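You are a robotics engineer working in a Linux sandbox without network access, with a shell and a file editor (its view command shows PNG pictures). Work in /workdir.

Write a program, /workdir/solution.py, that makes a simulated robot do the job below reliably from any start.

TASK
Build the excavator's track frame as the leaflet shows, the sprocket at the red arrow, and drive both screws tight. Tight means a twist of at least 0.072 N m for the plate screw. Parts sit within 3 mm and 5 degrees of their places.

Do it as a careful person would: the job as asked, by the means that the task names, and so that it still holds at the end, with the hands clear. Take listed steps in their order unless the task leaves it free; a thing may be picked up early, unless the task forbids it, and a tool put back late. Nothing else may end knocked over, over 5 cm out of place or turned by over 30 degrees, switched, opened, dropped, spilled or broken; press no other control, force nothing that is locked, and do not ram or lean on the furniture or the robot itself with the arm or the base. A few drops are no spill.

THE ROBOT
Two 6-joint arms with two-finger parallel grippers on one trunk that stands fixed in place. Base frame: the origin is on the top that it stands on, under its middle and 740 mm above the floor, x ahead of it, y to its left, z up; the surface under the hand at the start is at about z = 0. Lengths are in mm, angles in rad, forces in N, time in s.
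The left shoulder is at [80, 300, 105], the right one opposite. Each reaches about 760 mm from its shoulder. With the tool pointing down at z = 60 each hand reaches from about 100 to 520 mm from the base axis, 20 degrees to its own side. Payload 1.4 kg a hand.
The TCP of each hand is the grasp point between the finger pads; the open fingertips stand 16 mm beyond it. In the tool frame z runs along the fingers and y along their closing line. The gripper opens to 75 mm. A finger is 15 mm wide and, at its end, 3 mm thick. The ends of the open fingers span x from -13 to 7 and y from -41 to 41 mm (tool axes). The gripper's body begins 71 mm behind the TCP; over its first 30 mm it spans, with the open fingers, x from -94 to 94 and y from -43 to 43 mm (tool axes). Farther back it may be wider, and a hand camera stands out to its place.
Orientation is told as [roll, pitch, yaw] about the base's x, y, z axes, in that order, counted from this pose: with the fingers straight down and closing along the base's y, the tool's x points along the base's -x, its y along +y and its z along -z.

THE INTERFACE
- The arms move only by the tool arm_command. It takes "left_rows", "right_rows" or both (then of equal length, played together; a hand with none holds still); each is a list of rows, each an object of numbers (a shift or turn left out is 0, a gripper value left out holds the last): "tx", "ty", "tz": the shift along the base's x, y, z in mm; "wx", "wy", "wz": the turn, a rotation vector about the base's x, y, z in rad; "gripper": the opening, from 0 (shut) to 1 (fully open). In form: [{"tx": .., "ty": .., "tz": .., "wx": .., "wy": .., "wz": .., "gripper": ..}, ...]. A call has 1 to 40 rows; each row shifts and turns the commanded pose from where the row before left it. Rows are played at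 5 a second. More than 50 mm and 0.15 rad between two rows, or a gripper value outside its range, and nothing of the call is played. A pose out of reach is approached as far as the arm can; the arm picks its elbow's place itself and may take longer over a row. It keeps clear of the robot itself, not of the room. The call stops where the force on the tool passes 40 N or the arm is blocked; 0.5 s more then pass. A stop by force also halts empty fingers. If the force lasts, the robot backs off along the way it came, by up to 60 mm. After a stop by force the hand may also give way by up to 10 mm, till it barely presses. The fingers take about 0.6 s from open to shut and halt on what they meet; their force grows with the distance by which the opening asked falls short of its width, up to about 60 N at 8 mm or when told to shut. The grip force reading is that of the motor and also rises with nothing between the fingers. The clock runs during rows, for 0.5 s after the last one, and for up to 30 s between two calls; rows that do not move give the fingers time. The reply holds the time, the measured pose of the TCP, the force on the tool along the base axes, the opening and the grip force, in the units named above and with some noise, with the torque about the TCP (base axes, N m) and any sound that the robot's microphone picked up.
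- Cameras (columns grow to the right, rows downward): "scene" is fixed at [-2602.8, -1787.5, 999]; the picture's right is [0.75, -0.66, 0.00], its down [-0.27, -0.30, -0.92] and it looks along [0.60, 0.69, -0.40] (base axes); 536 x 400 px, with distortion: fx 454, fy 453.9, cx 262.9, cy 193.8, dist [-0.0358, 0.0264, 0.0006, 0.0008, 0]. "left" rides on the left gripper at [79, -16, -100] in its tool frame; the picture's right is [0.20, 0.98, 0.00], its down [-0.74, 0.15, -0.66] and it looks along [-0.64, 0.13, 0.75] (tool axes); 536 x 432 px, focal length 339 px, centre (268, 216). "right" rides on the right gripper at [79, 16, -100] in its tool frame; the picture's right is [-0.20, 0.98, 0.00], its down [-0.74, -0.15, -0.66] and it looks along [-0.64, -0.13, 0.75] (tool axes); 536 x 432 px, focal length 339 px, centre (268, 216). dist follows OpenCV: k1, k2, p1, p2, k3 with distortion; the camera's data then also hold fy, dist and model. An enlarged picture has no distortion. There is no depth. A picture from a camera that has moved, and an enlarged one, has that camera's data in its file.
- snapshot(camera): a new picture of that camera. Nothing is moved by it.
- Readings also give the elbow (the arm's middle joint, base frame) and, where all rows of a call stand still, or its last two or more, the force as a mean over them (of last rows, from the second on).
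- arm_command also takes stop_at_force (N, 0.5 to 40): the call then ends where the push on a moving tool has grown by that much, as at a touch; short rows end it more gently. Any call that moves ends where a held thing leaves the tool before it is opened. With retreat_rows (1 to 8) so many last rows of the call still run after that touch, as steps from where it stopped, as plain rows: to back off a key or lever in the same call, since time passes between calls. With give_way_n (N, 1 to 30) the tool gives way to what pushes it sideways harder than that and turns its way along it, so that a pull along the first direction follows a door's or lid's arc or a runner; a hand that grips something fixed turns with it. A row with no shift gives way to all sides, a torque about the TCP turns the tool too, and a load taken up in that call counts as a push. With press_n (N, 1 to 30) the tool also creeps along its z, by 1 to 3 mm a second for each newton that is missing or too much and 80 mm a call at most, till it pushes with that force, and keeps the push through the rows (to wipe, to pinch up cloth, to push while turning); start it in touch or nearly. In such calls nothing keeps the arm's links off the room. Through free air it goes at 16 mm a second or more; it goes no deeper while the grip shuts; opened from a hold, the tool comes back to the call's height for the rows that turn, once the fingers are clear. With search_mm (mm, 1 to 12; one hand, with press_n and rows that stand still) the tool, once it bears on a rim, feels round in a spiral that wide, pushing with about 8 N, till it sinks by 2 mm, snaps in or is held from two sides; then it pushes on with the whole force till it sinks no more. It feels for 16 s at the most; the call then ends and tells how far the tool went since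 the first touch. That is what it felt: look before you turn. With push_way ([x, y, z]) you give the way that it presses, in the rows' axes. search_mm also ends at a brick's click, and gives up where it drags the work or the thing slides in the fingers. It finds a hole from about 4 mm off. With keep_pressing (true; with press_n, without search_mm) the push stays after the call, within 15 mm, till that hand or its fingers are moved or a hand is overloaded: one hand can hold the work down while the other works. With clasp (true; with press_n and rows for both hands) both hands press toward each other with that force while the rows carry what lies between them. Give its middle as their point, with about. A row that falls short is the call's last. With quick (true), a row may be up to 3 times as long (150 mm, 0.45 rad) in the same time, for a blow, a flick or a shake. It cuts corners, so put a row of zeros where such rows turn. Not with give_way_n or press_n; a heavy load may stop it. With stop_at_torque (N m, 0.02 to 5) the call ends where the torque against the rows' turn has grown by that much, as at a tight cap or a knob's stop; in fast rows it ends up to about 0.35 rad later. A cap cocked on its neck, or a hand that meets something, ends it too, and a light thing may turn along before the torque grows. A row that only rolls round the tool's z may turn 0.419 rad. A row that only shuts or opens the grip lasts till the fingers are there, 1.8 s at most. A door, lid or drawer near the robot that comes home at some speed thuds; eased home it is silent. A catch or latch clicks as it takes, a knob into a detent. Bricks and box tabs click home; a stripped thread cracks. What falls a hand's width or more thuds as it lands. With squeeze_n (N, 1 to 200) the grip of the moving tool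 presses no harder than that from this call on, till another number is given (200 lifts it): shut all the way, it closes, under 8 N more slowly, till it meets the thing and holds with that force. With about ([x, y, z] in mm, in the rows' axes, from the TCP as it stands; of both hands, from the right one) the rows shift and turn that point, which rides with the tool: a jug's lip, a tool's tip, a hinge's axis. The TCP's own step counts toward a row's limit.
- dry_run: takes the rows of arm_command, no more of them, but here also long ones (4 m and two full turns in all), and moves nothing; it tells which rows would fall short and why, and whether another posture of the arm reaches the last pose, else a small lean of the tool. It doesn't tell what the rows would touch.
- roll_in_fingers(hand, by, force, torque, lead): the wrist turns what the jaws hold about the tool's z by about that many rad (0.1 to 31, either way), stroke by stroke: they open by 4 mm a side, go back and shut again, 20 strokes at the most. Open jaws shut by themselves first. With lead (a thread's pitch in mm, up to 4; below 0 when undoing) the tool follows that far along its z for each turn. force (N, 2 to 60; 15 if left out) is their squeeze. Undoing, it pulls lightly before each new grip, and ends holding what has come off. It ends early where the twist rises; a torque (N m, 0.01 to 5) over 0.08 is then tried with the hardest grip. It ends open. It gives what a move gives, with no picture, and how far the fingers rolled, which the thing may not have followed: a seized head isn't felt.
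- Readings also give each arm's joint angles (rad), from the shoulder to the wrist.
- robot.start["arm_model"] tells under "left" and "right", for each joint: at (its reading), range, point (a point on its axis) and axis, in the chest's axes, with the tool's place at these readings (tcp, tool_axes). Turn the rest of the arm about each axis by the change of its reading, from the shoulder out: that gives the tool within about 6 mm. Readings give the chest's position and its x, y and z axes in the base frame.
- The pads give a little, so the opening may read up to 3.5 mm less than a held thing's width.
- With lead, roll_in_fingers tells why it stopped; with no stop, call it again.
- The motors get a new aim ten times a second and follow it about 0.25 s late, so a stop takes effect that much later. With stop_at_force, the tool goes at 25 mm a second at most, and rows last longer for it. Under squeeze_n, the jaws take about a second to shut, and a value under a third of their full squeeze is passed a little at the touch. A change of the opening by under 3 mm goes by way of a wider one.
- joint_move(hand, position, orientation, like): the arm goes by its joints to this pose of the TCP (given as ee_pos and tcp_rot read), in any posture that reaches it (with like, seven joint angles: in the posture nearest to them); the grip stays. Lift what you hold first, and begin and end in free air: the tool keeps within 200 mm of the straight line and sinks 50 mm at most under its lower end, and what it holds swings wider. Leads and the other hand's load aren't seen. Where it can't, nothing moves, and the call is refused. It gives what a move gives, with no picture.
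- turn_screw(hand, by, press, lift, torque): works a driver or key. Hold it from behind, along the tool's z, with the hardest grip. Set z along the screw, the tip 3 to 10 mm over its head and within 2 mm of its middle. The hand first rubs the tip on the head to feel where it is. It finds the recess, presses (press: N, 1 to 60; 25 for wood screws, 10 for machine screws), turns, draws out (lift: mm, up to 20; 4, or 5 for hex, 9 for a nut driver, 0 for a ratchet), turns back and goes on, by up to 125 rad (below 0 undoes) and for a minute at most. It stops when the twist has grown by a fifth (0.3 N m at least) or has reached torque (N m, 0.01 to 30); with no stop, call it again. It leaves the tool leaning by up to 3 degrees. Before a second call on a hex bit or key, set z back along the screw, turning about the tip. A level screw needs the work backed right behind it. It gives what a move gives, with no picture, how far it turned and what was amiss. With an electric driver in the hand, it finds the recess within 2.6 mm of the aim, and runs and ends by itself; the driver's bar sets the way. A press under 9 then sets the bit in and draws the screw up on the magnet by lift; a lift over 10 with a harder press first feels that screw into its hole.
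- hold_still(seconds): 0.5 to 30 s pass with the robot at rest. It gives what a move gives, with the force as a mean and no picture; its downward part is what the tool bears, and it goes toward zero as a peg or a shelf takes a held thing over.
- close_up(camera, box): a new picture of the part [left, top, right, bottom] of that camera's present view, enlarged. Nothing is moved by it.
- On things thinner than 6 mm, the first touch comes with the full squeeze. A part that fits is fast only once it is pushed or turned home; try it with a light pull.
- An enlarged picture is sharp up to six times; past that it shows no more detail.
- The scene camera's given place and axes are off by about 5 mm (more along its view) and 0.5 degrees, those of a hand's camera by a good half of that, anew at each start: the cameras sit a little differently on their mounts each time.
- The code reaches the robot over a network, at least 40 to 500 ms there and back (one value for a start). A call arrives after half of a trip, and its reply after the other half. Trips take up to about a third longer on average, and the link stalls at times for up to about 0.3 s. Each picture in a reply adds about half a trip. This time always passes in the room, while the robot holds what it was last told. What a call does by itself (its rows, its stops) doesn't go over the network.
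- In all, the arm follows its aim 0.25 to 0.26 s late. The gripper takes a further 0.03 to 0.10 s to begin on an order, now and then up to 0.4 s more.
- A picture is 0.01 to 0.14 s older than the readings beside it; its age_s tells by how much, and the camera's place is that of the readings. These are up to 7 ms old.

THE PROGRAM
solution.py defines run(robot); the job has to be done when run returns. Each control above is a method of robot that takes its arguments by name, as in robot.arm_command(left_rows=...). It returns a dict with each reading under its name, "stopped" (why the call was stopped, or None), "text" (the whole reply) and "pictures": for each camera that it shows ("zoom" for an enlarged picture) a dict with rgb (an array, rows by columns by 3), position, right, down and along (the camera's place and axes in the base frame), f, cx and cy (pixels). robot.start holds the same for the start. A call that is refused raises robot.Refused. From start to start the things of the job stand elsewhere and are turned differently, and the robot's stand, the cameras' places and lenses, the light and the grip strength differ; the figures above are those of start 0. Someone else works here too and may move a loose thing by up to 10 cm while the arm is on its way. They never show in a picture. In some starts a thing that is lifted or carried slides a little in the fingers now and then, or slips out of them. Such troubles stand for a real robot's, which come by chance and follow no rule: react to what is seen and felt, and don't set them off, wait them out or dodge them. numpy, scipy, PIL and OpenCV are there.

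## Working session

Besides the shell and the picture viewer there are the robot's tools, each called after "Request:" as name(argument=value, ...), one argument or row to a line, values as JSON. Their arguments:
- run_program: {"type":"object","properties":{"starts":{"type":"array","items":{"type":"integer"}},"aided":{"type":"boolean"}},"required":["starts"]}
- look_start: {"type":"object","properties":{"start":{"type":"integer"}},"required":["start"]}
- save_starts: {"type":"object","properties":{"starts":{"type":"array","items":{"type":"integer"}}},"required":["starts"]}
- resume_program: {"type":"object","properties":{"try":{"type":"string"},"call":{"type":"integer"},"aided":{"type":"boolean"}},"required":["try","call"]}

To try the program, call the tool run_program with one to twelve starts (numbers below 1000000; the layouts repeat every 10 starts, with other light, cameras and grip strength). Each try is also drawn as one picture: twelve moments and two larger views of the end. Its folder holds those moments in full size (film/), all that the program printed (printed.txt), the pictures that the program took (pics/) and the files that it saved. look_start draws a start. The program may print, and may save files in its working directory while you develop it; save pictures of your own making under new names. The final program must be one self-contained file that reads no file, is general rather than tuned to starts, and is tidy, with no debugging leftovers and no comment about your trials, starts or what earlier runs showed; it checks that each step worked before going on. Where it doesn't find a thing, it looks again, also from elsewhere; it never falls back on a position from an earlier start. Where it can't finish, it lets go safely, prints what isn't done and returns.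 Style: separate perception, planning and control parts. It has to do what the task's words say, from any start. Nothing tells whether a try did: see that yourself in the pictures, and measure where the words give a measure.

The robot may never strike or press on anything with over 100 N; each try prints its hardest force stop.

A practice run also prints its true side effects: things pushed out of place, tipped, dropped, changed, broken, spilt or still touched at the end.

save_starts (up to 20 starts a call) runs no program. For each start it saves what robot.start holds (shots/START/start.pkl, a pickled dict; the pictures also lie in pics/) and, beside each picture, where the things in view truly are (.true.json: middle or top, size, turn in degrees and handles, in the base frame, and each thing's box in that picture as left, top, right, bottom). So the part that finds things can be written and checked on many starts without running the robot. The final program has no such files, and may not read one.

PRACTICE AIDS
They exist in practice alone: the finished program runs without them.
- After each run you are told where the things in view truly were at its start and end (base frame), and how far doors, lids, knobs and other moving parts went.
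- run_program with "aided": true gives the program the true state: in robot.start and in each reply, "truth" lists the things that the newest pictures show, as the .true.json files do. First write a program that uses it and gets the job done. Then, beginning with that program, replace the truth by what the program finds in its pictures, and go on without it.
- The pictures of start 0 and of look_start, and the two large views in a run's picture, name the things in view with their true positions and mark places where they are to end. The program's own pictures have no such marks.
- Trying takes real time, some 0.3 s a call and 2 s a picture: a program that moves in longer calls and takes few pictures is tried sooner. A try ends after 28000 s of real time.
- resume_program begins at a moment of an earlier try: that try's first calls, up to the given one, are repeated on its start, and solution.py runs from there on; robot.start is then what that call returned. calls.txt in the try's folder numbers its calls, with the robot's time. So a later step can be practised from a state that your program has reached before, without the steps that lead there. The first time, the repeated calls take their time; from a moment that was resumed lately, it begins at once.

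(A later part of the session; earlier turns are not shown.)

```bash
cd /workdir; cat src/g_hand.py src/h_bench.py
```

```text
from f_plan import *
# ======================================================================================================
# Control: one hand
# ======================================================================================================

ROW_KEYS = ("tx", "ty", "tz", "wx", "wy", "wz")
STILL = np.zeros(6)
SINK = np.array([0.0, 0.0, -1.0, 0.0, 0.0, 0.0])


class Setback(Exception):
    """A step did not work out."""


def as_rows(steps):
    return [dict(zip(ROW_KEYS, map(float, step))) for step in steps]


def steps_between(poses):
    return [difference(b, a) for a, b in zip(poses, poses[1:])]


def thinned(items, count):
    """At most so many of the items, evenly spread and ending with the last."""
    return items[::-1][::(len(items) - 1) // count + 1][::-1]


class Hand:
    """Moves one arm in the room's true coordinates, and takes its pictures.

    load is the thing between its fingers, with its pose in the tool's frame.
    """

    def __init__(self, robot, side):
        self.robot, self.side = robot, side
        self.arm = ArmModel(robot.start, side, self.leeway)
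        self.focal = robot.start["pictures"][side]["f"]
        self.load = None
        self.take(robot.start)
        self.arm.mount = camera_mount(View(robot.start["pictures"][side], self.arm, self.q, self.opening))

    def take(self, reply):
        self.q = read_joints(reply, self.side)
        self.read = read_tool(reply, self.side)
        self.opening = reply[self.side + "_opening"]
        self.push = reply[self.side + "_contact_force"][2]
        self.twist = reply[self.side + "_torque"][2]

    @property
    def tool(self):
        return self.arm.real(self.arm.posture(self.q), self.read)

    @property
    def point(self):
        """The point of the tool that is steered: the foot of its load, else its fingertips."""
        return self.load.pose[:3, 3] if self.load else FINGERTIP

    @property
    def carried(self):
        """The load's pose in the room."""
        return self.tool @ self.load.pose

    @property
    def holds(self):
        """Whether the fingers are as far apart as their load asks."""
        if not self.load:
            return False
        shape = self.load.shape
        return abs(self.opening - PLATE_WIDTH) < 5 if shape is PLATE else 2 < self.opening < 2 * shape.radius + 3

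    def play(self, steps, opening=None, **options):
        """Plays rows of shifts and turns; returns whether the stop on torque that was asked for came."""
        rows = as_rows(steps)
        if opening is not None:
            rows[0]["gripper"] = float(np.clip(opening / FULL_OPENING, 0, 1))
        for first in range(0, len(rows), 40):
            reply = self.robot.arm_command(**{self.side + "_rows": rows[first:first + 40]}, **options)
            self.take(reply)
            if reply["stopped"] and "stop_at_torque" in options and "torque" in reply["stopped"]:
                return True
            if reply["stopped"]:
                raise Setback(f"the {self.side} arm stopped: {reply['stopped']}")
        return False

    def readings_along(self, way):
        """The tool's readings, a row apart, on the way through these joint readings with all joints moving evenly."""
        readings = [self.read]
        for start, goal in zip([self.q] + way, way):
            steps = np.array(steps_between([self.arm.forward(q)[0] for q in np.linspace(start, goal, 9)]))
            longest = np.maximum(np.linalg.norm(steps[:, :3], axis=1) / 40, np.linalg.norm(steps[:, 3:], axis=1) / 0.12)
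            readings += [self.arm.forward(q)[0] for q in np.linspace(start, goal, int(8 * longest.max()) + 2)[1:]]
        return readings

    def short_of(self, readings):
        """For each of these readings of the tool, whether the robot would fall short of it when it takes them in turn."""
        try:
            reply = self.robot.dry_run(**{self.side + "_rows": as_rows(steps_between([self.read] + readings))})
        except self.robot.Refused:
            return np.ones(len(readings), bool)
        listed = re.search(r"fall short: row ([\d, ]+)", reply["text"])
        return np.isin(1 + np.arange(len(readings)), [int(row) for row in re.findall(r"\d+", listed[1] if listed else "")])

    def would_pass(self, way):
        """Whether the robot, which keeps its arms off its own body, would go through these joint readings."""
        return not self.short_of(thinned(self.readings_along(way)[1:], 40)).any()

    def leeway(self, high, low):
        """The most of LEEWAYS by which the robot lets the tool stray between these joint readings; 0 if it won't go there."""
        lead_in = self.readings_along([np.r_[q[0], TUCKED[1:5], q[5]] for q in (self.q, high)] + [high])
        top, bottom = self.arm.forward(high)[0], shifted(self.arm.forward(low)[0], -2 * UP)
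        line = [top, nudged(top, difference(bottom, top) / 2), bottom]
        rings = [[shifted(middle, radius * heading(angle)) for middle in middles for angle in np.radians([0, 90, 180, 270])]
                 for radius, middles in zip(LEEWAYS[1:], (line[::-1], line))]
        short = self.short_of(thinned(lead_in[1:], 13) + line + rings[0] + rings[1])[-27:]
        return max((room for room, count in zip(LEEWAYS, (3, 15, 27)) if not short[:count].any()), default=0.0)

    def swing(self, way, opening=None):
        self.play(steps_between(self.readings_along(way)) + [STILL] * 2, opening)
        if np.abs(self.q - way[-1]).max() > 0.15:
            raise Setback(f"the {self.side} arm fell short of its goal")

    def reading_for(self, tool, near=None):
        q = self.arm.solve(tool, self.q if near is None else near, margin=-0.1)
        return self.arm.reading(self.arm.posture(self.q if q is None else q), tool)

    def line(self, tool, stride=20.0):
        """Goes to a pose in a straight line, by stride mm a row."""
        whole = difference(self.reading_for(tool), self.read)
        count = int(max(norm(whole[:3]) / stride, norm(whole[3:]) / min(0.12, 0.01 * stride))) + 1
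        self.play([whole / count] * count)

    def rise(self, level=TRAVEL_LEVEL, stride=10.0):
        """Lifts the fingertips straight up to that level."""
        if apply(self.tool, FINGERTIP)[2] < level - 3:
            self.line(raised_to(self.tool, level), stride)

    def twirl(self, point, first, last, step=0.14, opening=None, **options):
        """Turns the upright hand, with its fingertips at that point, from one yaw to another."""
        readings, q = [], self.q
        for yaw in np.linspace(first, last, int(abs(last - first) / step) + 2):
            tool = tips_at(point, hand_rotation(yaw))
            solved = self.arm.solve(tool, q, margin=-0.1)
            q = q if solved is None else solved
            readings.append(self.arm.reading(self.arm.posture(q), tool))
        return self.play(steps_between(readings), opening, **options)

    def miss(self, tool):
        """How far the steered point is from where that pose has it."""
        return apply(tool, self.point) - apply(self.tool, self.point)

    def settle(self, tool, within=0.4, tries=8):
        """Works against friction and sag until the steered point is where that pose has it."""
        target, asked = self.reading_for(tool), self.read
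        for _ in range(tries):
            step, off = difference(target, self.read), norm(self.miss(tool))
            if off < within and norm(step[3:]) < 0.008 * max(1.0, within):
                break
            if off + norm((asked - self.read)[:3, 3]) > 16:
                raise Setback(f"the {self.side} arm is held back")
            step *= 0.8 if off > 2 else 0.6
            asked = nudged(asked, step)
            self.play([step])

    def go(self, tool, stride, within):
        self.line(tool, stride)
        self.settle(tool, within)

    def lower(self, tool, stride=3.0, lean=6.0, within=2.0):
        """Sinks straight down to a pose in short steps, steering by the readings and pausing where it has strayed.

        It gives up once lean mm of commanded way have brought it no deeper, and takes that push back.
        Returns the height that is left.
        """
        target, pushed, pauses = self.reading_for(tool), 0.0, 12
        while (left := -self.miss(tool)[2]) > 0.4:
            if pushed > lean:
                self.play([-0.7 * pushed * SINK])
                break
            pausing = pauses > 0 and norm(self.miss(tool)[:2]) > within
            step = 0.7 * difference(target, self.read)
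            step[:2] = np.clip(step[:2], -1.5, 1.5)
            step[2] = 0.0 if pausing else -min(max(0.8 * left, 0.8), stride)
            self.play([step])
            sunk = max(0.0, left + self.miss(tool)[2])
            pushed, pauses = max(0.0, pushed - step[2] - 1.3 * sunk), pauses - pausing
        return left

    def touch_down(self, way):
        """Sinks by a millimetre at a time, for at most that way, until the hand bears lightly on something."""
        pushed = 0.0
        for _ in range(way):
            before = self.read[2, 3]
            self.play([SINK])
            pushed = max(0.0, pushed + 1 - 1.3 * (before - self.read[2, 3]))
            if pushed > 3.5 or pushed > 1.5 and self.push > 6:
                return True
        return False

    def grip(self, squeeze):
        self.play([STILL], 0, squeeze_n=squeeze)

    def open(self, opening):
        self.load = None
        self.play([STILL], opening)

    def rest(self):
        self.take(self.robot.hold_still(seconds=0.5))

    def enlarged(self, low, high):
        return self.robot.close_up(camera=self.side, box=[float(n) for n in (*low, *high)])["pictures"]["zoom"]

    def view_of(self, picture):
        view = View(picture, self.arm, self.q, self.opening)
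        self.read = view.reading
        return view

    def look(self, point=None, width=None):
        """A picture; given a point of the room, one that shows about width mm around it."""
        local = None if point is None else apply(inverse(self.tool @ self.arm.camera_on_tool), point)
        zoom = 1 if point is None else min(6.0, PICTURE_SIZE[1] * local[2] / self.focal / width)
        if zoom < 1.05:
            return self.view_of(self.robot.snapshot(camera=self.side)["pictures"][self.side])
        half = PICTURE_SIZE / zoom / 2
        middle = np.clip(local[:2] / local[2] * self.focal + PICTURE_SIZE / 2, half, PICTURE_SIZE - half)
        return self.view_of(self.enlarged(middle - half, middle + half))

    def look_sharply(self):
        """The camera's whole view in twice the detail."""
        half = PICTURE_SIZE / 2
        tiles = [[self.enlarged(half * (x, y), half * (x + 1, y + 1)) for x in (0, 1)] for y in (0, 1)]
        return self.view_of(dict(tiles[0][0], rgb=np.vstack([np.hstack([tile["rgb"] for tile in row]) for row in tiles])))
from g_hand import *
# ======================================================================================================
# Control: getting about over the bench and keeping track of what stands on it
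# ======================================================================================================


class Bench:
    """What is known of the things on the table."""

    def __init__(self):
        self.frame = self.plate = self.rest = None
        self.loose, self.filled, self.screwed, self.plate_on = [], [], {}, False
        self.map, self.accounted, self.mistaken = TableMap(), [], []
        self.clutter = np.zeros((0, 4))

    @property
    def sheets(self):
        return [sheet for sheet in (self.frame, self.plate) if sheet]

    def lacking(self, held):
        """The shapes of which too few are known, with these in the hands."""
        needed = [seat.shape for seat in SEATS if seat not in self.filled] + [SCREW] * (len(POSTS) - len(self.screwed))
        known = [thing.shape for thing in self.loose + held]
        return [shape for shape in PARTS if known.count(shape) < needed.count(shape)]

    def fill(self, seat):
        self.filled.append(seat)
        self.frame.shape = Frame(self.filled)

    def empty(self, seat):
        self.filled.remove(seat)
        self.frame.shape = Frame(self.filled)

    def remap(self):
        self.accounted += [thing.hull for thing in self.loose + self.sheets]
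        self.clutter = self.map.clutter(self.accounted)

    def columns(self, without=None, plate=True):
        """All that stands on the table as upright columns, except for the one at the given point."""
        columns = [(*thing.middle[:2], np.linalg.norm((thing.hull - thing.middle)[:, :2], axis=1).max(), thing.hull[:, 2].max())
                   for thing in self.loose]
        if self.frame:
            columns += [(*apply(self.frame.pose, (pin.x, pin.y, 0))[:2], pin.radius, pin.top + 1) for pin in self.frame.shape.solids]
            columns += [(*apply(self.frame.pose, (*post, 0))[:2], SCREW.radius, 42) for post in self.screwed]
            columns += [(x, y, 4, SHEET) for x, y, _ in apply(self.frame.pose, sheet_rim(10) * (0.97, 0.86, 1))]
        if self.plate and plate:
            columns += [(x, y, 10, z + PLATE_THICKNESS) for x, y, z in apply(self.plate.pose, sheet_rim(12) * (0.93, 0.64, 1))]
        if self.rest is not None:
            columns += [(*apply(self.rest, (x, 0, 0))[:2], 21, REST_LEVEL) for x in range(-45, 46, 15)]
        columns = np.reshape(columns, (-1, 4))
        if without is not None:
            columns = columns[np.linalg.norm(columns[:, :2] - without[:2], axis=1) > 3]
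        return np.vstack([columns, self.clutter, MAST])

    def free_spots(self, radius):
        """Points of the bare table that have this much room around them."""
        roomy = morph(self.map.bare, cv2.MORPH_ERODE, 2 * radius / MAP_CELL)
        points, columns = MAP[::6, ::6][roomy[::6, ::6]], self.columns()
        gaps = np.hypot(points[:, :1] - columns[:, 0], points[:, 1:2] - columns[:, 1]) - columns[:, 2]
        return points[gaps.min(1) > radius]


class Scout:
    """Takes the arms from place to place, calibrates them and finds things."""

    def __init__(self, robot):
        self.hands = [Hand(robot, "right"), Hand(robot, "left")]
        self.bench = Bench()
        self.colours = {}

    @property
    def ready(self):
        """The hands that have been calibrated."""
        return [hand for hand in self.hands if hand in self.colours]

    def columns(self, hand, without=None, plate=True):
        """What is in this hand's way while the other one is parked."""
        other = self.hands[hand is self.hands[0]].arm
        balls = arm_balls(other, PARKED, 0)[-len(BODY_BALLS) - len(LINK_BALLS):]
        arm = balls[:, [0, 1, 3, 2]] + np.outer(balls[:, 3], (0, 0, 0, 1))
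        return np.vstack([self.bench.columns(without, plate), arm] + [ARM_BASE + (*each.arm.base, 0) for each in self.hands])

    def unfold(self):
        for hand in self.hands:
            hand.swing([np.r_[hand.q[0], FOLDED[1:]], PARKED], 0)

    def park(self, but=None):
        for hand in self.hands:
            if hand is not but and np.abs(hand.q - PARKED).max() > 0.1:
                self.swing(hand, PARKED)

    def make_ready(self, hand, opening):
        """Parks the other arm and sets the fingers, as the robot judges a move by how both stand now."""
        self.park(but=hand)
        if not hand.load and abs(hand.opening - opening) > 2:
            hand.open(opening)

    def travel(self, hand, q, opening=None):
        self.park(but=hand)
        self.swing(hand, q, opening)

    def swing(self, hand, q, opening=None):
        if q is None:
            raise Setback(f"the {hand.side} arm doesn't reach there")
        load = load_balls(hand.load.shape, hand.load.pose) if hand.load else ()
        opening = None if hand.load else opening
        ways = plan_ways(hand.arm, hand.q, q, max(hand.opening, opening or 0), self.columns(hand), load)
        way = next(filter(hand.would_pass, ways), None)
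        if way is None:
            raise Setback(f"the {hand.side} arm has no free way")
        hand.swing(way, opening)

    def look_from(self, hand, q, point=None, width=None):
        self.travel(hand, q, 0)
        hand.rest()
        return hand.look(point, width)

    def overlook(self, hand, q, sharply=False):
        """A picture from high above, and the hulls of the robot in it."""
        self.travel(hand, q, 0)
        hand.rest()
        return hand.look_sharply() if sharply else hand.look(), robot_hulls([(each.arm, each.q) for each in self.hands])

    def prepare(self, hand):
        """Shows a hand the table and calibrates its arm by the arms' feet, the frame and the side plate."""
        bench, sightings, unmeasured = self.bench, [], []
        pictures = [self.overlook(hand, q) for q in NEAR_OVERLOOKS]
        colour = TableColour([view for view, _ in pictures])
        for view, _ in pictures:
            sightings += self.landmarks(view, colour, unmeasured)
        for q in FAR_OVERLOOKS:
            if not (bench.frame and (bench.plate or bench.rest is not None)):
                pictures.append(self.overlook(hand, q))
                sightings += self.landmarks(pictures[-1][0], colour, unmeasured)
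        learn(hand.arm, sightings, unmeasured)
        for view, hulls in pictures:
            view.update()
            bench.map.add(Overview(view, colour, hulls))
        bench.remap()
        for sheet, count in zip(bench.sheets[bench.plate_on:], (8, 5) if unmeasured else (5, 5)):
            points = [apply(sheet.pose, (x, 0, 5)) for x in (0, -50, 50, 20, -20)]
            views = plan_views(hand.arm, points, self.columns(hand), 35)
            for q, point in most_telling(hand.arm, views, working_postures(hand.arm), count):
                with suppress(Setback):
                    view = self.look_from(hand, q, point, 240)
                    fit = fit_sheet_freely(view, sheet.shape, sheet.pose)
                    if fit.share > 0.7:
                        sightings.append(Sighting(view, sheet, fit))
            learn(hand.arm, sightings, unmeasured)
        bench.remap()
        self.colours[hand] = colour

    def landmarks(self, view, colour, unmeasured):
        """The sightings in a picture from above; sheets that are found for the first time join the unmeasured."""
        bench, sightings = self.bench, []
        for shape, fit in find_sheets(view, colour) if not bench.filled else []:
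            name, level = ("frame", 0.0) if shape is FRAME else ("plate", REST_LEVEL)
            if getattr(bench, name) is None:
                setattr(bench, name, Thing(shape, levelled(fit.pose, level)))
                unmeasured.append(getattr(bench, name))
            if norm(difference(fit.pose, getattr(bench, name).pose) * (1, 1, 0, 0, 0, 300)) < 90:
                sightings.append(Sighting(view, getattr(bench, name), fit))
        for thing in [Thing(ARM_FOOT, pose(hand.arm.base)) for hand in self.hands] + bench.sheets[-1:] * bool(bench.filled):
            if len(view.outline(thing.shape, thing.pose)[0]) > 30:
                fit = fit_sheet_freely(view, thing.shape, thing.pose)
                if fit.share > 0.85 and fit.count > 30:
                    sightings.append(Sighting(view, thing, fit))
        return sightings

    def scan(self, hand, q):
        """Brings what is known of the loose parts up to date with what is seen from there."""
        bench = self.bench
        view, hulls = self.overlook(hand, q, sharply=True)
        overview = Overview(view, self.colours[hand], hulls)
        bench.map.add(overview)
        scale = view.eye[2] / view.f
        sheets = [sheet.hull for sheet in bench.sheets]
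        odd, clear = overview.odd_pixels(sheets), overview.open_to_view() & ~covered(view, sheets, 3 / scale)
        for thing in list(bench.loose):
            there = covered(view, [thing.hull])
            if there.any() and clear[there].all() and view.in_picture(view.pixels(thing.hull)).all() and not odd[there].any():
                bench.loose.remove(thing)
        odd &= ~covered(view, [thing.hull for thing in bench.loose] + bench.mistaken, 6 / scale)
        while spot := thickest_spot(view, odd):
            pixel, patch = spot
            odd_point = view.on_level(pixel, 10)
            thing = None
            if min(each.arm.radius(odd_point) for each in self.hands) < REACH:
                close = hand.look(odd_point, 100)
                thing = identify(close, overview.colour, close.pixels(odd_point), 8 + 0.6 * scale * patch.sum() ** 0.5)
            if thing and all(norm((thing.middle - other.middle)[:2]) > 8 for other in bench.loose):
                bench.loose.append(thing)
                explained = covered(view, [thing.hull], 6 / scale)
                patch = explained if (explained & patch).any() else patch
            odd &= ~patch

    def take_stock(self, near=None):
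        """Looks over the table until all parts that are still needed are known, beginning near that point."""
        def distance(hand, q):
            return 0 if near is None else norm((hand.arm.real_at(q)[:3, 3] - near)[:2])

        for hand in sorted(self.hands, key=lambda hand: near is not None and (hand not in self.ready, hand.arm.radius(near))):
            for overlooks in (NEAR_OVERLOOKS[::-1], FAR_OVERLOOKS[::-1]):
                for q in sorted(overlooks, key=lambda q: distance(hand, q)):
                    if self.bench.lacking([each.load for each in self.hands if each.load]):
                        if hand not in self.ready:
                            self.prepare(hand)
                        self.scan(hand, q)
        self.bench.remap()

    def looks_at(self, hand, point, distance):
        """Pictures of that point from about that far, each from another side."""
        views = plan_views(hand.arm, [point], self.columns(hand), 25, (distance, 0.75 * distance))
        for q, _ in views[:3] + views[3::7]:
            with suppress(Setback):
                if keeps_clear(hand.arm, [q]):
                    yield self.look_from(hand, q)

    def find_again(self, hand, sheet):
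        """Measures where the frame or the plate lies after it may have been moved."""
        level = sheet.pose[2, 3]
        for view in itertools.islice(self.looks_at(hand, sheet.pose[:3, 3], 320), 4):
            guess = search(view, sheet.shape, levelled(sheet.pose, level), 115, np.radians(np.arange(-40, 41, 2.5)), level=True)[0]
            fits = [fit_sheet_freely(view, sheet.shape, guess)]
            fits += [fit for shape, fit in find_sheets(view, self.colours[hand]) if shape.name == sheet.shape.name]
            fit = max(fits, key=lambda fit: fit.share * fit.count)
            if fit.share > 0.65 and fit.count > 60:
                sheet.pose = fit.pose if sheet.shape is PLATE else levelled(fit.pose, 0.0)
                return
        raise Setback(f"the {sheet.shape.name} isn't to be seen")
```

```bash
cd /workdir; cat src/i_job.py
```

```text
from h_bench import *
# ======================================================================================================
# Control: picking parts up and getting them to where they belong
# ======================================================================================================


def poised(load, tool, foot, axis=UP):
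    """The pose close to that of the tool in which the load stands along the axis with its foot at that point."""
    return upright(tool @ load.pose, foot, axis) @ inverse(load.pose)


@dataclass
class Route:
    """A hand's transfer of a part: to its place or, as a relay, to a spot on the way there."""
    hand: Hand
    thing: Thing
    transfer: Transfer
    merit: float
    relay: bool = False


class Handler(Scout):
    """Picks loose parts up, sets them down and hands them on from arm to arm."""

    def __init__(self, robot):
        super().__init__(robot)
        self.hand, self.grasp, self.last_place = self.hands[0], None, None

    def approach(self, hand, grasp):
        self.hand, self.grasp = hand, grasp
        self.travel(hand, grasp.postures[0], grasp.opening)

    def pick(self, hand, thing, grasp):
        shape, tool = thing.shape, grasp.tool
        self.last_place = thing.middle
        self.approach(hand, grasp)
        self.bench.loose.remove(thing)
        for height, reach, within in ((45, 20, 3.0), (6, 4, 0.5)):
            hand.go(raised_to(tool, thing.hull[:, 2].max() + height), 12, within)
            view = hand.look(thing.middle, 2 * (max(shape.radius, 12 * thing.lies) + reach) + 25)
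            fit = fit_lying([view], shape, thing.pose, reach, np.radians(np.arange(-24, 25, 6)) if thing.lies else shape.turns)
            if not fit.good:
                raise Setback(f"the {shape.name} isn't where it was seen")
            swing = turn(UP * (top_heading(fit.pose) - top_heading(thing.pose)) * thing.lies)
            thing.pose = fit.pose if thing.lies else upright(fit.pose, fit.pose[:3, 3])
            tool = grip_pose(thing, swing @ tool[:3, :3])
        if hand.lower(tool) > 3:
            raise Setback(f"something is in the way at the {shape.name}")
        held = inverse(hand.tool) @ thing.pose
        held[1, 3] = 0
        hand.grip(30)
        hand.load = Thing(shape, held)
        if not hand.holds:
            raise Setback(f"the fingers missed the {shape.name}")
        hand.rise()

    def measure_load(self, hand, others=(), keep_depth=False):
        """Measures how the part sits between the fingers; returns the picture."""
        shape = hand.load.shape
        view = hand.look(apply(hand.carried, UP * shape.height / 3), 2 * shape.radius + 34)
        fit = fit_held(view, shape, hand.carried, others)
        if not fit.good:
            raise Setback(f"the {shape.name} isn't seen between the fingers")
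        seen = at_distance(fit.pose, view.eye, norm(hand.carried[:3, 3] - view.eye)) if keep_depth else fit.pose
        hand.load.pose = inverse(view.tool) @ seen
        return view

    def set_down(self, hand, grasp):
        """Sets the load on the table at that grasp; it then has to be found anew."""
        def aim(height):
            return shifted(grasp.tool, (height - apply(grasp.tool @ load.pose, load.shape.hull)[:, 2].min()) * UP)

        load = hand.load
        self.approach(hand, grasp)
        hand.go(aim(8), 10, 1.0)
        hand.lower(aim(-0.5), lean=3.0)
        self.last_place = hand.carried[:3, 3]
        hand.open(pick_opening(load.shape))
        hand.rise(stride=6)

    def spots(self, near):
        """Free places on the table where a part can be left for either arm, the handiest first."""
        spots = self.bench.free_spots(38)
        reach = [np.abs(np.linalg.norm(spots - hand.arm.base, axis=1) - 330) for hand in self.ready]
        return spots[np.argsort(np.max(reach, axis=0) + 0.1 * np.linalg.norm(spots - near, axis=1))][:90:3]

    def put_aside(self, hand):
        """Stands the load on a free place."""
        for spot in self.spots(hand.carried[:3, 3]):
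            if put := plan_put(hand.arm, hand.load, spot, self.columns(hand), hand.load.shape.safe_lean):
                return self.set_down(hand, put)
        raise Setback(f"there is no place to leave the {hand.load.shape.name}")

    def transfer(self, hand, thing, foot, lean=0.0):
        if hand.arm.radius(thing.middle) > REACH:
            return None
        self.make_ready(hand, pick_opening(thing.shape))
        return plan_transfer(hand.arm, thing, foot, self.columns(hand, thing.middle), self.columns(hand, foot), lean)

    def direct_route(self, things, foot):
        """The best route that brings one of these parts straight to that point, or None."""
        best = None
        for hand in self.ready:
            if not (best and best.merit > FAIR_MERIT):
                transfers = [(thing, self.transfer(hand, thing, foot)) for thing in things]
                best = best_of([best] + [Route(hand, thing, way, way.merit) for thing, way in transfers if way])
        return best

    def relay_route(self, things, foot):
        """The best route that first leaves one of these parts where it is taken on from more easily, or None."""
        self.park()
        best, spots = None, self.spots(foot)
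        onward = ((spot, self.direct_route([Thing(things[0].shape, pose(spot))], foot)) for spot in spots[:12])
        for spot, route in itertools.islice(((spot, route) for spot, route in onward if route), 4):
            for hand, thing in itertools.product(self.ready, things):
                if way := self.transfer(hand, thing, spot, thing.shape.safe_lean * thing.lies):
                    best = best_of([best, Route(hand, thing, way, rating(way.merit, route.merit) - RELAY_COST, relay=True)])
            if best and best.merit > FAIR_MERIT - RELAY_COST:
                break
        for spot, hand, thing in itertools.product(spots[:8], self.ready, things):
            if thing.lies and not best and (way := plan_turning(hand.arm, thing, spot, self.columns(hand, thing.middle))):
                best = Route(hand, thing, way, way.merit - RELAY_COST, relay=True)
        return best

    def route(self, things, foot):
        """The best route for one of these parts, or None; the second arm is called in where the first has no fair one."""
        best = self.direct_route(things, foot)
        if not (best and best.merit > FAIR_MERIT):
            best = best_of([best, self.relay_route(things, foot)])
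        if not (best and best.merit > FAIR_MERIT - RELAY_COST) and len(self.ready) < len(self.hands):
            self.prepare(self.hands[1])
            return self.route(things, foot)
        return best

    def fetch(self, shape, foot):
        """Gets a part of that shape into a hand, over that point; returns the hand and the grasp that sets it there."""
        bench = self.bench
        for _ in range(6):
            if load := self.hand.load:
                put = load.shape is shape and plan_put(self.hand.arm, load, foot, self.columns(self.hand, foot))
                if put:
                    self.approach(self.hand, put)
                    return self.hand, put
                self.put_aside(self.hand)
            self.take_stock(self.last_place)
            things = [thing for thing in bench.loose if thing.shape is shape]
            if not things:
                bench.mistaken.clear()
                raise Setback(f"no {shape.name} is to be seen")
            if route := self.route(things, foot):
                self.pick(route.hand, route.thing, route.transfer.pick)
                if route.relay:
                    self.set_down(route.hand, route.transfer.put)
            else:
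                bench.mistaken += [thing.hull for thing in things]
                bench.loose = [thing for thing in bench.loose if thing not in things]
        raise Setback(f"no {shape.name} can be brought to its place")


# ======================================================================================================
# The job
# ======================================================================================================

ATTEMPTS = 6


class Builder(Handler):
    """Takes the leaflet's steps in their order."""

    def steps(self):
        """Each step as its name and the function that takes it."""
        yield "finding the frame and the parts", self.survey
        for number, seat in enumerate(SEATS, 1):
            yield f"fitting part {number} ({seat.shape.name})", partial(self.mount, seat)
        yield "laying the side plate on", self.lay_plate
        for number, post in enumerate(POSTS, 1):
            yield f"setting screw {number}", partial(self.set_screw, post)
        for number, post in enumerate(POSTS, 1):
            yield f"driving screw {number}", partial(self.drive_screw, post)
        yield "trying screw 1 once more", partial(self.drive_screw, POSTS[0])

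    def build(self):
        """Takes all steps; returns the names of those that aren't done."""
        steps = list(self.steps())
        while steps and self.persist(*steps[0]):
            steps.pop(0)
        self.withdraw()
        return [name for name, _ in steps]

    def persist(self, name, step):
        for attempt in range(ATTEMPTS):
            try:
                if attempt:
                    self.recover()
                step()
                self.grasp = None
                return True
            except Setback as setback:
                print(f"Setback in {name}: {setback}")
        return False

    def free_hands(self):
        """Opens fingers that are down and hold nothing, and lifts both hands."""
        for hand in self.hands:
            hand.rest()
            if not hand.holds and apply(hand.tool, FINGERTIP)[2] < TRAVEL_LEVEL - 10:
                hand.open(min(hand.opening + 6, FULL_OPENING))
            hand.load = hand.load if hand.holds else None
            hand.rise(stride=5)

    def recover(self):
        """Gets clear after a setback, and looks where the frame and the plate are now."""
        bench = self.bench
        if self.grasp:
            self.hand.arm.failed.append(self.grasp.postures[-1])
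        self.grasp = None
        if self.hand.load:
            self.last_place = self.hand.carried[:3, 3]
            if self.hand.load.shape is PLATE:
                bench.plate = Thing(PLATE, levelled(self.hand.carried, REST_LEVEL))
        self.free_hands()
        if self.hand.load and self.hand.load.shape is PLATE:
            bench.plate = None
        if self.hand in self.ready:
            for sheet in bench.sheets[bench.plate_on:]:
                self.find_again(self.hand, sheet)

    def withdraw(self):
        """Leaves what a hand still holds on the table, and parks both arms."""
        with suppress(Setback):
            self.free_hands()
            if self.hand.load and self.hand.load.shape is PLATE:
                self.lay_plate_down(self.hand, self.bench.rest)
            elif self.hand.load:
                self.put_aside(self.hand)
        with suppress(Setback):
            self.park()

    def survey(self):
        if not self.ready:
            self.unfold()
        for hand in self.hands:
            if len(self.bench.sheets) < 2 or not self.ready:
                self.prepare(hand)
        if len(self.bench.sheets) < 2:
            raise Setback("the frame or the side plate isn't to be seen")
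        self.take_stock()

    def measure(self, hand, sheet, close=None):
        """Measures the frame or the plate under the hand, in a wide picture and a close one from the same place."""
        others = [(hand.load.shape, hand.carried)] if hand.load else []
        views = [hand.look()] + [close] * bool(close)
        fit = fit_lying(views, sheet.shape, sheet.pose, 10, np.radians(np.arange(-4.5, 5, 1.5)), others)
        if not fit.good:
            raise Setback(f"the {sheet.shape.name} isn't where it was")
        sheet.pose = fit.pose
        if self.bench.plate_on:
            self.bench.frame.pose = levelled(fit.pose, 0.0)

    def mount(self, seat):
        """Slides a part down its pin."""
        def aim(level):
            return poised(hand.load, put.tool, apply(frame.pose, (*seat.at, level)), frame.pose[:3, 2])

        bench, frame, shape = self.bench, self.bench.frame, seat.shape
        if seat in bench.filled:
            return self.check_seat(self.hand, seat)
        frame.pose = levelled(frame.pose, 0.0)
        hand, put = self.fetch(shape, apply(frame.pose, (*seat.at, seat.level)))
        hand.go(aim(seat.pin_top + 14), 8, 1.5)
        self.measure(hand, frame, self.measure_load(hand))
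        hand.go(aim(seat.pin_top + 3), 8, 0.6)
        for _ in range(5):
            hand.go(aim(seat.entry + 3), 4, 0.5)
            self.measure(hand, frame, self.measure_load(hand))
            hand.settle(aim(seat.entry + 2))
            if hand.lower(aim(seat.entry - 5), 1.5, within=0.7) < 1:
                break
        else:
            raise Setback(f"the {shape.name} doesn't go over its pin")
        hand.lower(aim(seat.level + 0.5), 5.0)
        hand.open(release_opening(shape))
        bench.fill(seat)
        hand.rise(55, 8)
        self.check_seat(hand, seat)

    def check_seat(self, hand, seat):
        """Looks whether a part is down on its seat; one that isn't counts as loose again."""
        bench, place = self.bench, self.bench.frame.pose @ seat.pose
        others = [(other.shape, bench.frame.pose @ other.pose) for other in bench.filled if other.at != seat.at]
        view = hand.look(apply(place, UP * 14), 2 * seat.shape.radius + 50)
        fit = fit_on_pin(view, seat.shape, place, (0, 4, 8, 13, 18, 23), others)
        hand.rise()
        if fit.good and fit.pose[2, 3] - place[2, 3] < 2.5:
            return
        bench.empty(seat)
        self.last_place = place[:3, 3]
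        if fit.good:
            bench.loose.append(Thing(seat.shape, fit.pose))
        raise Setback(f"the {seat.shape.name} isn't down on its seat")

    def lift_plate(self):
        bench, plate = self.bench, self.bench.plate
        seat = levelled(bench.frame.pose, POST_TOP)
        for hand in self.hands:
            if hand not in self.ready:
                self.prepare(hand)
            self.make_ready(hand, PLATE_OPENING)
            hold = plan_plate_hold(hand.arm, plate.pose, seat, self.columns(hand, plate=False))
            if hold is not None:
                break
        else:
            raise Setback("no arm can both lift the side plate and lay it on")
        self.hand = hand
        self.travel(hand, above(hand.arm, plate.pose @ hold), PLATE_OPENING)
        for height in (28, 10):
            hand.go(shifted(plate.pose @ hold, (height + 2) * UP), 10, 0.6)
            self.measure(hand, plate)
        if hand.lower(plate.pose @ hold) > 2.5:
            raise Setback("something is in the way at the side plate")
        held = inverse(hand.tool) @ plate.pose
        hand.grip(60)
        hand.load = Thing(PLATE, held)
        if not hand.holds:
            raise Setback("the fingers missed the side plate")
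        bench.plate, bench.rest = None, plate.pose if bench.rest is None else bench.rest
        hand.rise(stride=6)

    def lay_plate_down(self, hand, place):
        tool = place @ inverse(hand.load.pose)
        self.travel(hand, above(hand.arm, tool))
        hand.go(shifted(tool, 10 * UP), 8, 1.0)
        hand.lower(tool)
        hand.open(PLATE_OPENING)
        self.bench.plate = Thing(PLATE, place)
        hand.rise()

    def lay_plate(self):
        """Lays the side plate over all pins, arrow over arrow."""
        def aim(level, aside=0.0):
            return frame.pose @ pose((0, aside, level)) @ inverse(hand.load.pose)

        def roomy(aside):
            grasp = judge_grasp(hand.arm, aim(48, aside), PLATE_WIDTH, columns, 50)
            return (grasp and keeps_clear(hand.arm, grasp.postures)
                    and clearance(arm_balls(hand.arm, grasp.postures[1], PLATE_WIDTH, load_balls(PLATE, hand.load.pose)), columns) > 6)

        bench, frame = self.bench, self.bench.frame
        if not self.hand.load:
            self.lift_plate()
        hand, columns = self.hand, self.columns(self.hand)
        frame.pose = levelled(frame.pose, 0.0)
        sides = [next(filter(roomy, (75 * side, 60 * side, 45 * side)), None) for side in (-1, 1)]
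        sides = list(filter(None, sides)) or [0.0]
        self.travel(hand, above(hand.arm, aim(48, sides[0])))
        for _ in range(3):
            hand.rise(48)
            seen = []
            for aside in sides:
                hand.line(aim(48, aside), 15)
                hand.rest()
                self.measure_plate_in_hand(hand)
                self.measure(hand, frame)
                seen.append(frame.pose)
            frame.pose = nudged(seen[0], difference(seen[-1], seen[0]) / 2)
            hand.line(aim(44), 10)
            for _ in range(3):
                hand.go(aim(AXLE_TOP + 3), 4, 0.4)
                if hand.lower(aim(POST_TOP), 1.5, within=0.7) < 2:
                    return self.release_plate(hand)
        raise Setback("the side plate doesn't go over the pins")

    def measure_plate_in_hand(self, hand):
        view = hand.look()
        guess = search(view, PLATE, hand.carried, 12, np.radians(np.arange(-4, 5)))[0]
        fit = refine([view], PLATE, guess, [3] * 3 + [0.04] * 3)
        if not fit.good:
            raise Setback("the side plate isn't seen between the fingers")
        hand.load.pose = inverse(view.tool) @ fit.pose

    def release_plate(self, hand):
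        bench = self.bench
        bench.plate = Thing(PLATE, hand.carried)
        hand.open(PLATE_OPENING)
        hand.rise(stride=8)
        self.measure(hand, bench.plate)
        off = difference(bench.plate.pose, bench.frame.pose @ pose(POST_TOP * UP))
        if off[2] > 3.5 or norm(off[:2]) > 3:
            raise Setback("the side plate isn't down on the posts")
        bench.plate_on = True

    def set_screw(self, post):
        """Sets a screw through the plate into its post."""
        def aim(height, aside=0.0):
            return poised(hand.load, put.tool, apply(plate.pose, (post[0], post[1] + aside, PLATE_THICKNESS + height)))

        def height_of(point):
            return apply(inverse(plate.pose), point)[2] - PLATE_THICKNESS

        bench, plate = self.bench, self.bench.plate
        hand, put = self.fetch(SCREW, apply(plate.pose, (*post, -2)))
        hand.go(aim(8, -6), 8, 1.0)
        self.measure(hand, plate, self.measure_load(hand))
        hand.line(aim(3, -6), 8)
        if not hand.touch_down(12):
            raise Setback("the screw doesn't meet the plate")
        view = self.measure_load(hand)
        self.measure(hand, plate, view)
        foot = hand.carried[:3, 3]
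        distance = norm(foot - view.eye) * height_of(view.eye) / (height_of(view.eye) - height_of(foot))
        hand.load.pose = inverse(hand.tool) @ at_distance(hand.carried, view.eye, distance)
        for _ in range(10):
            hand.play([-2.5 * SINK])
            hand.line(aim(2.5), 3)
            self.measure(hand, plate, self.measure_load(hand, keep_depth=True))
            hand.settle(aim(1.5), 0.5)
            hand.play([SINK * (height_of(hand.carried[:3, 3]) + 2.5) / 4] * 4)
            hand.play([SINK])
            if height_of(hand.carried[:3, 3]) < -1.5:
                hand.lower(aim(SCREW_TRAVEL - SCREW_LENGTH), 2.0, 3.0)
                self.measure_load(hand, [(PLATE, plate.pose)], keep_depth=True)
                if height_of(hand.carried[:3, 3]) < -3:
                    break
                hand.play([-2.5 * SINK] * 2)
        else:
            raise Setback("the screw doesn't go into its hole")
        hand.open(SCREW_OPENING)
        hand.line(shifted(hand.tool, 6 * UP), 3)
        gap = self.gap_under_head(hand, post, (SCREW_TRAVEL, 7, 9))
        hand.rise()
        if gap is None:
            self.last_place = apply(plate.pose, (*post, 0))
            raise Setback("the screw doesn't stand in its hole")
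        bench.screwed[post] = gap

    def gap_under_head(self, hand, post, guesses):
        """Measures the plate and how high a screw's head stands over it; None where the screw isn't seen."""
        plate = self.bench.plate
        close = hand.look(apply(plate.pose, (*post, PLATE_THICKNESS + guesses[0])), 40)
        self.measure(hand, plate, close)
        home = plate.pose @ pose((*post, PLATE_THICKNESS - SCREW_LENGTH))
        fit = fit_on_pin(close, SCREW, home, guesses, [(PLATE, plate.pose)])
        return float(fit.pose[2, 3] - home[2, 3]) if fit.good else None

    def drive_screw(self, post):
        """Turns a screw in with the fingertips, stroke by stroke, until twice in a row its twist stops the hand."""
        def over_post(height):
            return apply(plate.pose, (*post, PLATE_THICKNESS + height))

        def grip_height():
            return max(bench.screwed[post] - 0.5, 1.0)

        bench, plate = self.bench, self.bench.plate
        for hand in self.ready:
            self.make_ready(hand, SCREW_OPENING)
            first, last = plan_stroke(hand.arm, over_post(1), self.columns(hand, over_post(1)))
            if first - last > 0.5:
                break
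        else:
            raise Setback("no hand has room to turn the screw")
        self.hand, rotation, stops = hand, hand_rotation(first), 0
        self.travel(hand, above(hand.arm, tips_at(over_post(0), rotation)), SCREW_OPENING)
        hand.go(tips_at(over_post(14), rotation), 10, 1.5)
        self.measure(hand, plate)
        for _ in range(int(60 / (first - last)) + 6):
            hand.go(tips_at(over_post(grip_height() + 1), rotation), 3, 1.5)
            gap = self.gap_under_head(hand, post, [bench.screwed[post]])
            bench.screwed[post] = bench.screwed[post] if gap is None else gap
            if stops >= 2 and bench.screwed[post] < 1:
                return hand.rise()
            hand.settle(tips_at(over_post(grip_height()), rotation), 0.7)
            hand.grip(20)
            if hand.opening < 5:
                raise Setback("the fingers missed the screw's head")
            stopped = hand.twirl(over_post(grip_height()), first, last, 0.05 if stops else 0.14, stop_at_torque=0.1)
            stops = stops + 1 if stopped else 0
            reached = first - 1.6 + wrap(hand_yaw(hand.tool) - first + 1.6)
            bench.screwed[post] = max(0.0, bench.screwed[post] - SCREW_PITCH * (first - reached) / (2 * np.pi))
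            hand.open(SCREW_OPENING)
            hand.play([-1.5 * SINK])
            hand.twirl(over_post(grip_height() + 1.5), reached, first)
        raise Setback("the screw doesn't get tight")


def run(robot):
    undone = Builder(robot).build()
    print("Not done: " + "; ".join(undone) + "." if undone else "The track frame is built and both screws are tight.")
```

```bash
cd /workdir; cat dev/dv.py; cat solution.py; cat dev/sh.py dev/t_tr.py
```

```text
import sys; sys.path[:0]=['/workdir/src','/workdir/dev']
import built
from built import *
import pickle,time
np.set_printoptions(suppress=True,precision=2,linewidth=200)
LOG=[]; TRACE=[]
_view_of=Hand.view_of
def _vo(self,picture):
    v=_view_of(self,picture); LOG.append(dict(tag=sys._getframe(2).f_code.co_name,side=self.side,rgb=cv2.imencode('.png',v.rgb)[1],f=v.f,centre=v.centre,read_tool=v.reading,q=self.q.copy(),opening=v.opening,errors=self.arm.errors.copy(),mount=self.arm.mount,truth=getattr(self.robot,'truth',None),t=getattr(self,'time',0),load=self.load and (self.load.shape.name,self.load.pose.copy()))); print(f'[{len(LOG)-1}]',end=''); return v
Hand.view_of=_vo
_take=Hand.take
def take(self,reply):
    extra=[l for l in reply['text'].split('\n') if not l.startswith(('left_','right_','chest','time')) and 'joints allow' not in l and 'stops so far' not in l and 'of its own' not in l and l!='taken']
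    if extra or reply['stopped']: print('  !',self.side,reply['time'],reply['stopped'],extra)
    self.time=reply['time']; self.F=np.array(reply[self.side+'_contact_force']); self.G=reply[self.side+'_grasp_force']
    return _take(self,reply)
Hand.take=take
class Spy:
    def __init__(s,robot): s._r=robot; s.start=robot.start; s.Refused=robot.Refused; s.truth=robot.start.get('truth'); s.n=0
    def __getattr__(s,k):
        f=getattr(s._r,k)
        def g(**kw):
            o=f(**kw); s.n+=1
            if o.get('truth'): s.truth=o['truth']
            return o
        return g
_play=Hand.play
def play(self,steps,opening=None,**o):
    a=self.tool
    try: return _play(self,steps,opening,**o)
    finally: TRACE.append(dict(by=sys._getframe(1).f_code.co_name,side=self.side,t=self.time,n=getattr(self.robot,'n',0),pic=len(LOG),cmd=np.sum(steps,0),did=difference(self.tool,a),tip=apply(self.tool,FINGERTIP),pt=apply(self.tool,self.point),F=self.F,G=self.G,tw=self.twist,op=self.opening,q=self.q,tool=self.tool))
Hand.play=play
def save(robot,**k): pickle.dump(dict(start=robot.start,pics=LOG,trace=TRACE,**k),open('log.pkl','wb'))
def true(robot,name,near=None):
    ts=[t for t in robot.truth if t['name']==name]
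    if near is not None: ts.sort(key=lambda t:norm(np.array(t['centre'][:2])-near[:2]))
    return ts[0] if ts else None
def tpose(t): return flat_pose(t['centre'][0],t['centre'][1],np.radians(t['yaw']),t['foot_top_z'][0])
def rgb_of(p): return p['rgb'] if p['rgb'].ndim==3 else cv2.imdecode(p['rgb'],1)
def view_of(d,k,arm=None):
    p=d['pics'][k]
    if arm is None:
        arm=ArmModel(d['start'],p['side']); arm.mount=p['mount']; arm.errors=p['errors']
    cam=p['read_tool']@arm.given_mount
    return View(dict(rgb=rgb_of(p),f=p['f'],cx=p['centre'][0]+.5,cy=p['centre'][1]+.5,position=cam[:3,3],right=cam[:3,0],down=cam[:3,1],along=cam[:3,2]),arm,p['q'],p['opening'])
def tipped(start,side):
    arm=ArmModel(start,side); arm.mount=camera_mount(View(start['pictures'][side],arm,read_joints(start,side),75)); return arm
def loadrun(r):
    import glob
    return pickle.load(open(glob.glob(f'/workdir/runs/{r}*/log.pkl')[0],'rb'))
def overlay(v,things,k=1,others=()):
    im=cv2.resize(v.rgb,None,fx=k,fy=k,interpolation=cv2.INTER_CUBIC)
    for (s,p),c in zip(things,itertools.cycle([(0,255,0),(255,0,255),(0,255,255),(255,60,0)])):
        for u in v.outline(s,p,others)[1]: cv2.circle(im,tuple(np.round((u+0.5)*k-0.5).astype(int)),0 if k<2 else 1,c,-1)
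    return im
def true_columns(layout,skip=()):
    C=[(0,0,52,70),(0,0,25,900),(60,300,45,130),(60,-300,45,130)]
    for t in layout:
        if 'size' not in t or t['name'] in ('plate rest','track frame') or any(t is s for s in skip): continue
        T=tpose(t); a,b,h=t['size']; top=t['foot_top_z'][1]
        if a<60: C.append((*t['centre'][:2],a/2*(1.3 if 'electric' in t['name'] else 1),top)); continue
        for x in np.arange(-a/2+8,a/2,16):
            for y in np.arange(-b/2+8,b/2,16):
                p=apply(T,(x,y,0)); C.append((p[0],p[1],10,min(top,(y+b/2+8)*1.4) if 'leaflet' in t['name'] else top))
    return np.array(C,float)
LAY=pickle.load(open('/workdir/dev/layouts.pkl','rb'))
SH={s.name:s for s in PARTS}
NAMED={**SH,'PLATE':PLATE,'FRAME':FRAME,**{f'seat{i}':s for i,s in enumerate(SEATS)}}
class _P(pickle.Pickler):
    def persistent_id(s,o):
        if isinstance(o,Spy): return 'robot'
        for k,v in NAMED.items():
            if o is v: return k
    def reducer_override(s,o):
        if isinstance(o,View): return _mkview,(o.__dict__.setdefault('_jpg',None) is None and o.__dict__.update(_jpg=cv2.imencode('.jpg',o.rgb,[1,93])[1]) or o._jpg,{k:v for k,v in o.__dict__.items() if k not in ('rgb','lab','edge_field','_jpg')})
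        return NotImplemented
def _mkview(png,d):
    v=View.__new__(View); v.__dict__.update(d); v.rgb=cv2.imdecode(png,1); return v
def checkpoint(robot,J,name):
    with open(f'ck_{name}.pkl','wb') as f: _P(f).dump(J)
def restore(robot,path):
    class U(pickle.Unpickler):
        def persistent_load(s,k): return robot if k=='robot' else NAMED[k]
    return U(open('/workdir/runs/'+path,'rb')).load()

# ---- tracing
def fmt(p): return f"{np.round(p[:3,3],1)} lean {np.degrees(lean_of(p)):.1f} yaw {np.degrees(yaw_of(p)):.1f}"
def wrapf(name,show):
    f=getattr(built,name)
    def g(*a,**k):
        r=f(*a,**k); m=show(r,*a,**k)
        if m: print('   ',name,m)
        return r
    setattr(built,name,g)
def wrapm(cls,name,show,before=None):
    f=getattr(cls,name)
    def g(self,*a,**k):
        if before: print(before(self,*a,**k))
        r=f(self,*a,**k); m=show and show(r,self,*a,**k)
        if m: print('   ',name,m)
        return r
    g.__name__=name; setattr(cls,name,g)
def show_route(r,*a):
    if not r: return 'none'
    t=r.transfer
    return f"{'RELAY' if r.relay else 'direct'} {r.merit:.0f} {r.hand.side} {r.thing.middle.round()} lies {r.thing.lies} pick q {t.pick.postures[1].round(2)} gap {t.pick.gap:.0f} merit {t.pick.merit:.0f}+{t.put.merit:.0f} tilt {np.pi-lean_of(t.pick.tool):.2f} put q {t.put.postures[1].round(2)} gap {t.put.gap:.0f} at {t.put.tool[:3,3].round()}"
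def trace():
    sf=lambda r,shape: f"{shape.name} {fmt(r.pose)} share {r.share:.2f} n {r.count}"
    wrapf('fit_lying',lambda r,v,shape,*a,**k: sys._getframe(2).f_code.co_name!='fit_part' and sf(r,shape))
    wrapf('fit_held',lambda r,v,shape,g,*a,**k: f"{shape.name} moved {np.round(v.tool[:3,:3].T@(r.pose-g)[:3,3],1)} lean {np.degrees(lean_of(r.pose)):.1f} share {r.share:.2f} n {r.count}")
    wrapf('fit_on_pin',lambda r,v,shape,seat,*a,**k: f"{shape.name} off {np.round((r.pose-seat)[:3,3],1)} lean {np.degrees(lean_of(r.pose)):.1f} share {r.share:.2f} n {r.count}")
    wrapf('identify',lambda r,v,c,px,reach: f"{r.shape.name} {fmt(r.pose)}" if r else f"none at {v.on_level(px,10).round()}")
    wrapf('learn',lambda r,arm,s,u: f"{np.round(r,1)} {[fmt(t.pose) for t in u]} base {arm.errors[21:24].round(1)}")
    wrapf('plan_stroke',lambda r,*a: f"{r[0]-r[1]:.2f}")
    wrapf('plan_plate_hold',lambda r,*a: 'none' if r is None else f"{r[:3,3].round()} {np.degrees(np.pi-lean_of(r)):.0f}")
    wrapm(Handler,'route',show_route)
    wrapm(Hand,'lower',lambda r,h,tool,*a,**k: f"left {r:.1f} miss {h.miss(tool).round(1)} F {h.push}")
    wrapm(Hand,'grip',lambda r,h,*a: sys._getframe(2).f_code.co_name!='drive_screw' and f"opening {h.opening}")
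    wrapm(Hand,'twirl',lambda r,h,*a,**k: k and f"stop {r} twist {h.twist} opening {h.opening}")
    wrapm(Hand,"would_pass",lambda r,h,way: not r and f"no {len(way)} {np.round(way[-1],2).tolist()}")
    wrapm(Scout,'prepare',None,lambda s,h: f'  prepare {h.side}')
    wrapm(Scout,'find_again',lambda r,s,h,sheet: fmt(sheet.pose))
class Enough(Exception): pass
def develop(robot,resume=None,step=0,stop=None,strokes=None):
    robot=Spy(robot); t0=time.time(); trace()
    J=restore(robot,f'{resume}/ck_{step}.pkl') if resume else Builder(robot)
    steps=list(J.steps())[:stop]; persist=Builder.persist; k=STEP; k[0]=step
    def p(self,name,f):
        checkpoint(robot,self,k[0]); print(f"== {k[0]} {name} call {robot.n} sim {max(getattr(h,'time',0) for h in self.hands)} real {time.time()-t0:.0f}"); k[0]+=1
        cnt[0]=0; sys.stdout.flush()
        try: return persist(self,name,f)
        except Enough: self.hand.rise(); return True
    cnt=[0]; tw=Hand.twirl
    def twirl(self,*a,**kw):
        r=tw(self,*a,**kw); cnt[0]+=not kw
        if strokes and cnt[0]>=strokes: raise Enough()
        return r
    Hand.twirl=twirl
    Builder.persist=p; Builder.steps=lambda self: steps[step:]
    try: undone=J.build()
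    finally: save(robot)
    print('UNDONE',undone,'sim',max(h.time for h in J.hands),'real',round(time.time()-t0))
def layout_of(robot):
    t=[t for t in robot.start['truth'] if t['name'] in('track frame','side plate')]
    for k in range(10):
        if all(any(u['name']==v['name'] and norm(np.subtract(u['centre'],v['centre']))<3 for u in LAY[k] if 'centre' in u) for v in t): return k
def let_fall(h,why):
    print('  INJECTED DROP',why,h.load.shape.name,h.carried[:3,3].round())
    h.play([STILL],min(75,h.opening+16)); h.play([STILL],0); raise Setback('the held thing left the tool')
def inject(rise=(),over=()):
    """test faults: lets the load fall in these steps, at the top of the lift or over its place"""
    rise,over=list(rise),list(over); r0=Hand.rise; m0=Handler.measure_load
    def r(self,*a,**k):
        r0(self,*a,**k)
        if self.load and STEP[0]-1 in rise and sys._getframe(1).f_code.co_name in('pick','lift_plate'): rise.remove(STEP[0]-1); let_fall(self,'rise')
    def m(self,hand,*a,**k):
        if STEP[0]-1 in over: over.remove(STEP[0]-1); let_fall(hand,'over')
        return m0(self,hand,*a,**k)
    Hand.rise=r; Handler.measure_load=m
STEP=[0]
import sys; sys.path.insert(0,'/workdir/dev')
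from dv import *
def run(robot):
    k=layout_of(robot)
    inject({0:(1,5,9,12),1:(2,4,6,11,13),6:(1,3,7,10,12),8:(2,8,9,11,13)}.get(k,()))
    develop(robot,stop=16,strokes=2)
import sys
from dv import *; from mont import mont
d=loadrun(sys.argv[1]); a=sys.argv[2] if len(sys.argv)>2 else ':'
n=len(d['pics']); ks=[]
for part in a.split(','):
    if ':' in part: ks+=list(range(n))[slice(*[int(x) if x else None for x in part.split(':')])]
    elif part.lstrip('-').isdigit(): ks.append(int(part)%n)
    else: ks+=[k for k in range(n) if d['pics'][k]['tag'].startswith(part)]
cols=int(sys.argv[3]) if len(sys.argv)>3 else 4; sc=float(sys.argv[4]) if len(sys.argv)>4 else 0.7
mont([cv2.resize(rgb_of(d['pics'][k]),(536,432),interpolation=cv2.INTER_AREA) for k in ks],'/tmp/a.png',cols,sc,[f"{k} {d['pics'][k]['tag']}" for k in ks])
from dv import *
d=loadrun(sys.argv[1]); a,b=int(sys.argv[2]),int(sys.argv[3])
for t in d['trace']:
    if a<=t['pic']<=b: print(t['pic'],t['by'][:6].ljust(6),'cmd',t['cmd'][:3].round(1),(np.degrees(t['cmd'][3:])).round(1),'did',t['did'][:3].round(1),'pt',t['pt'].round(1),'F',t['F'])
```

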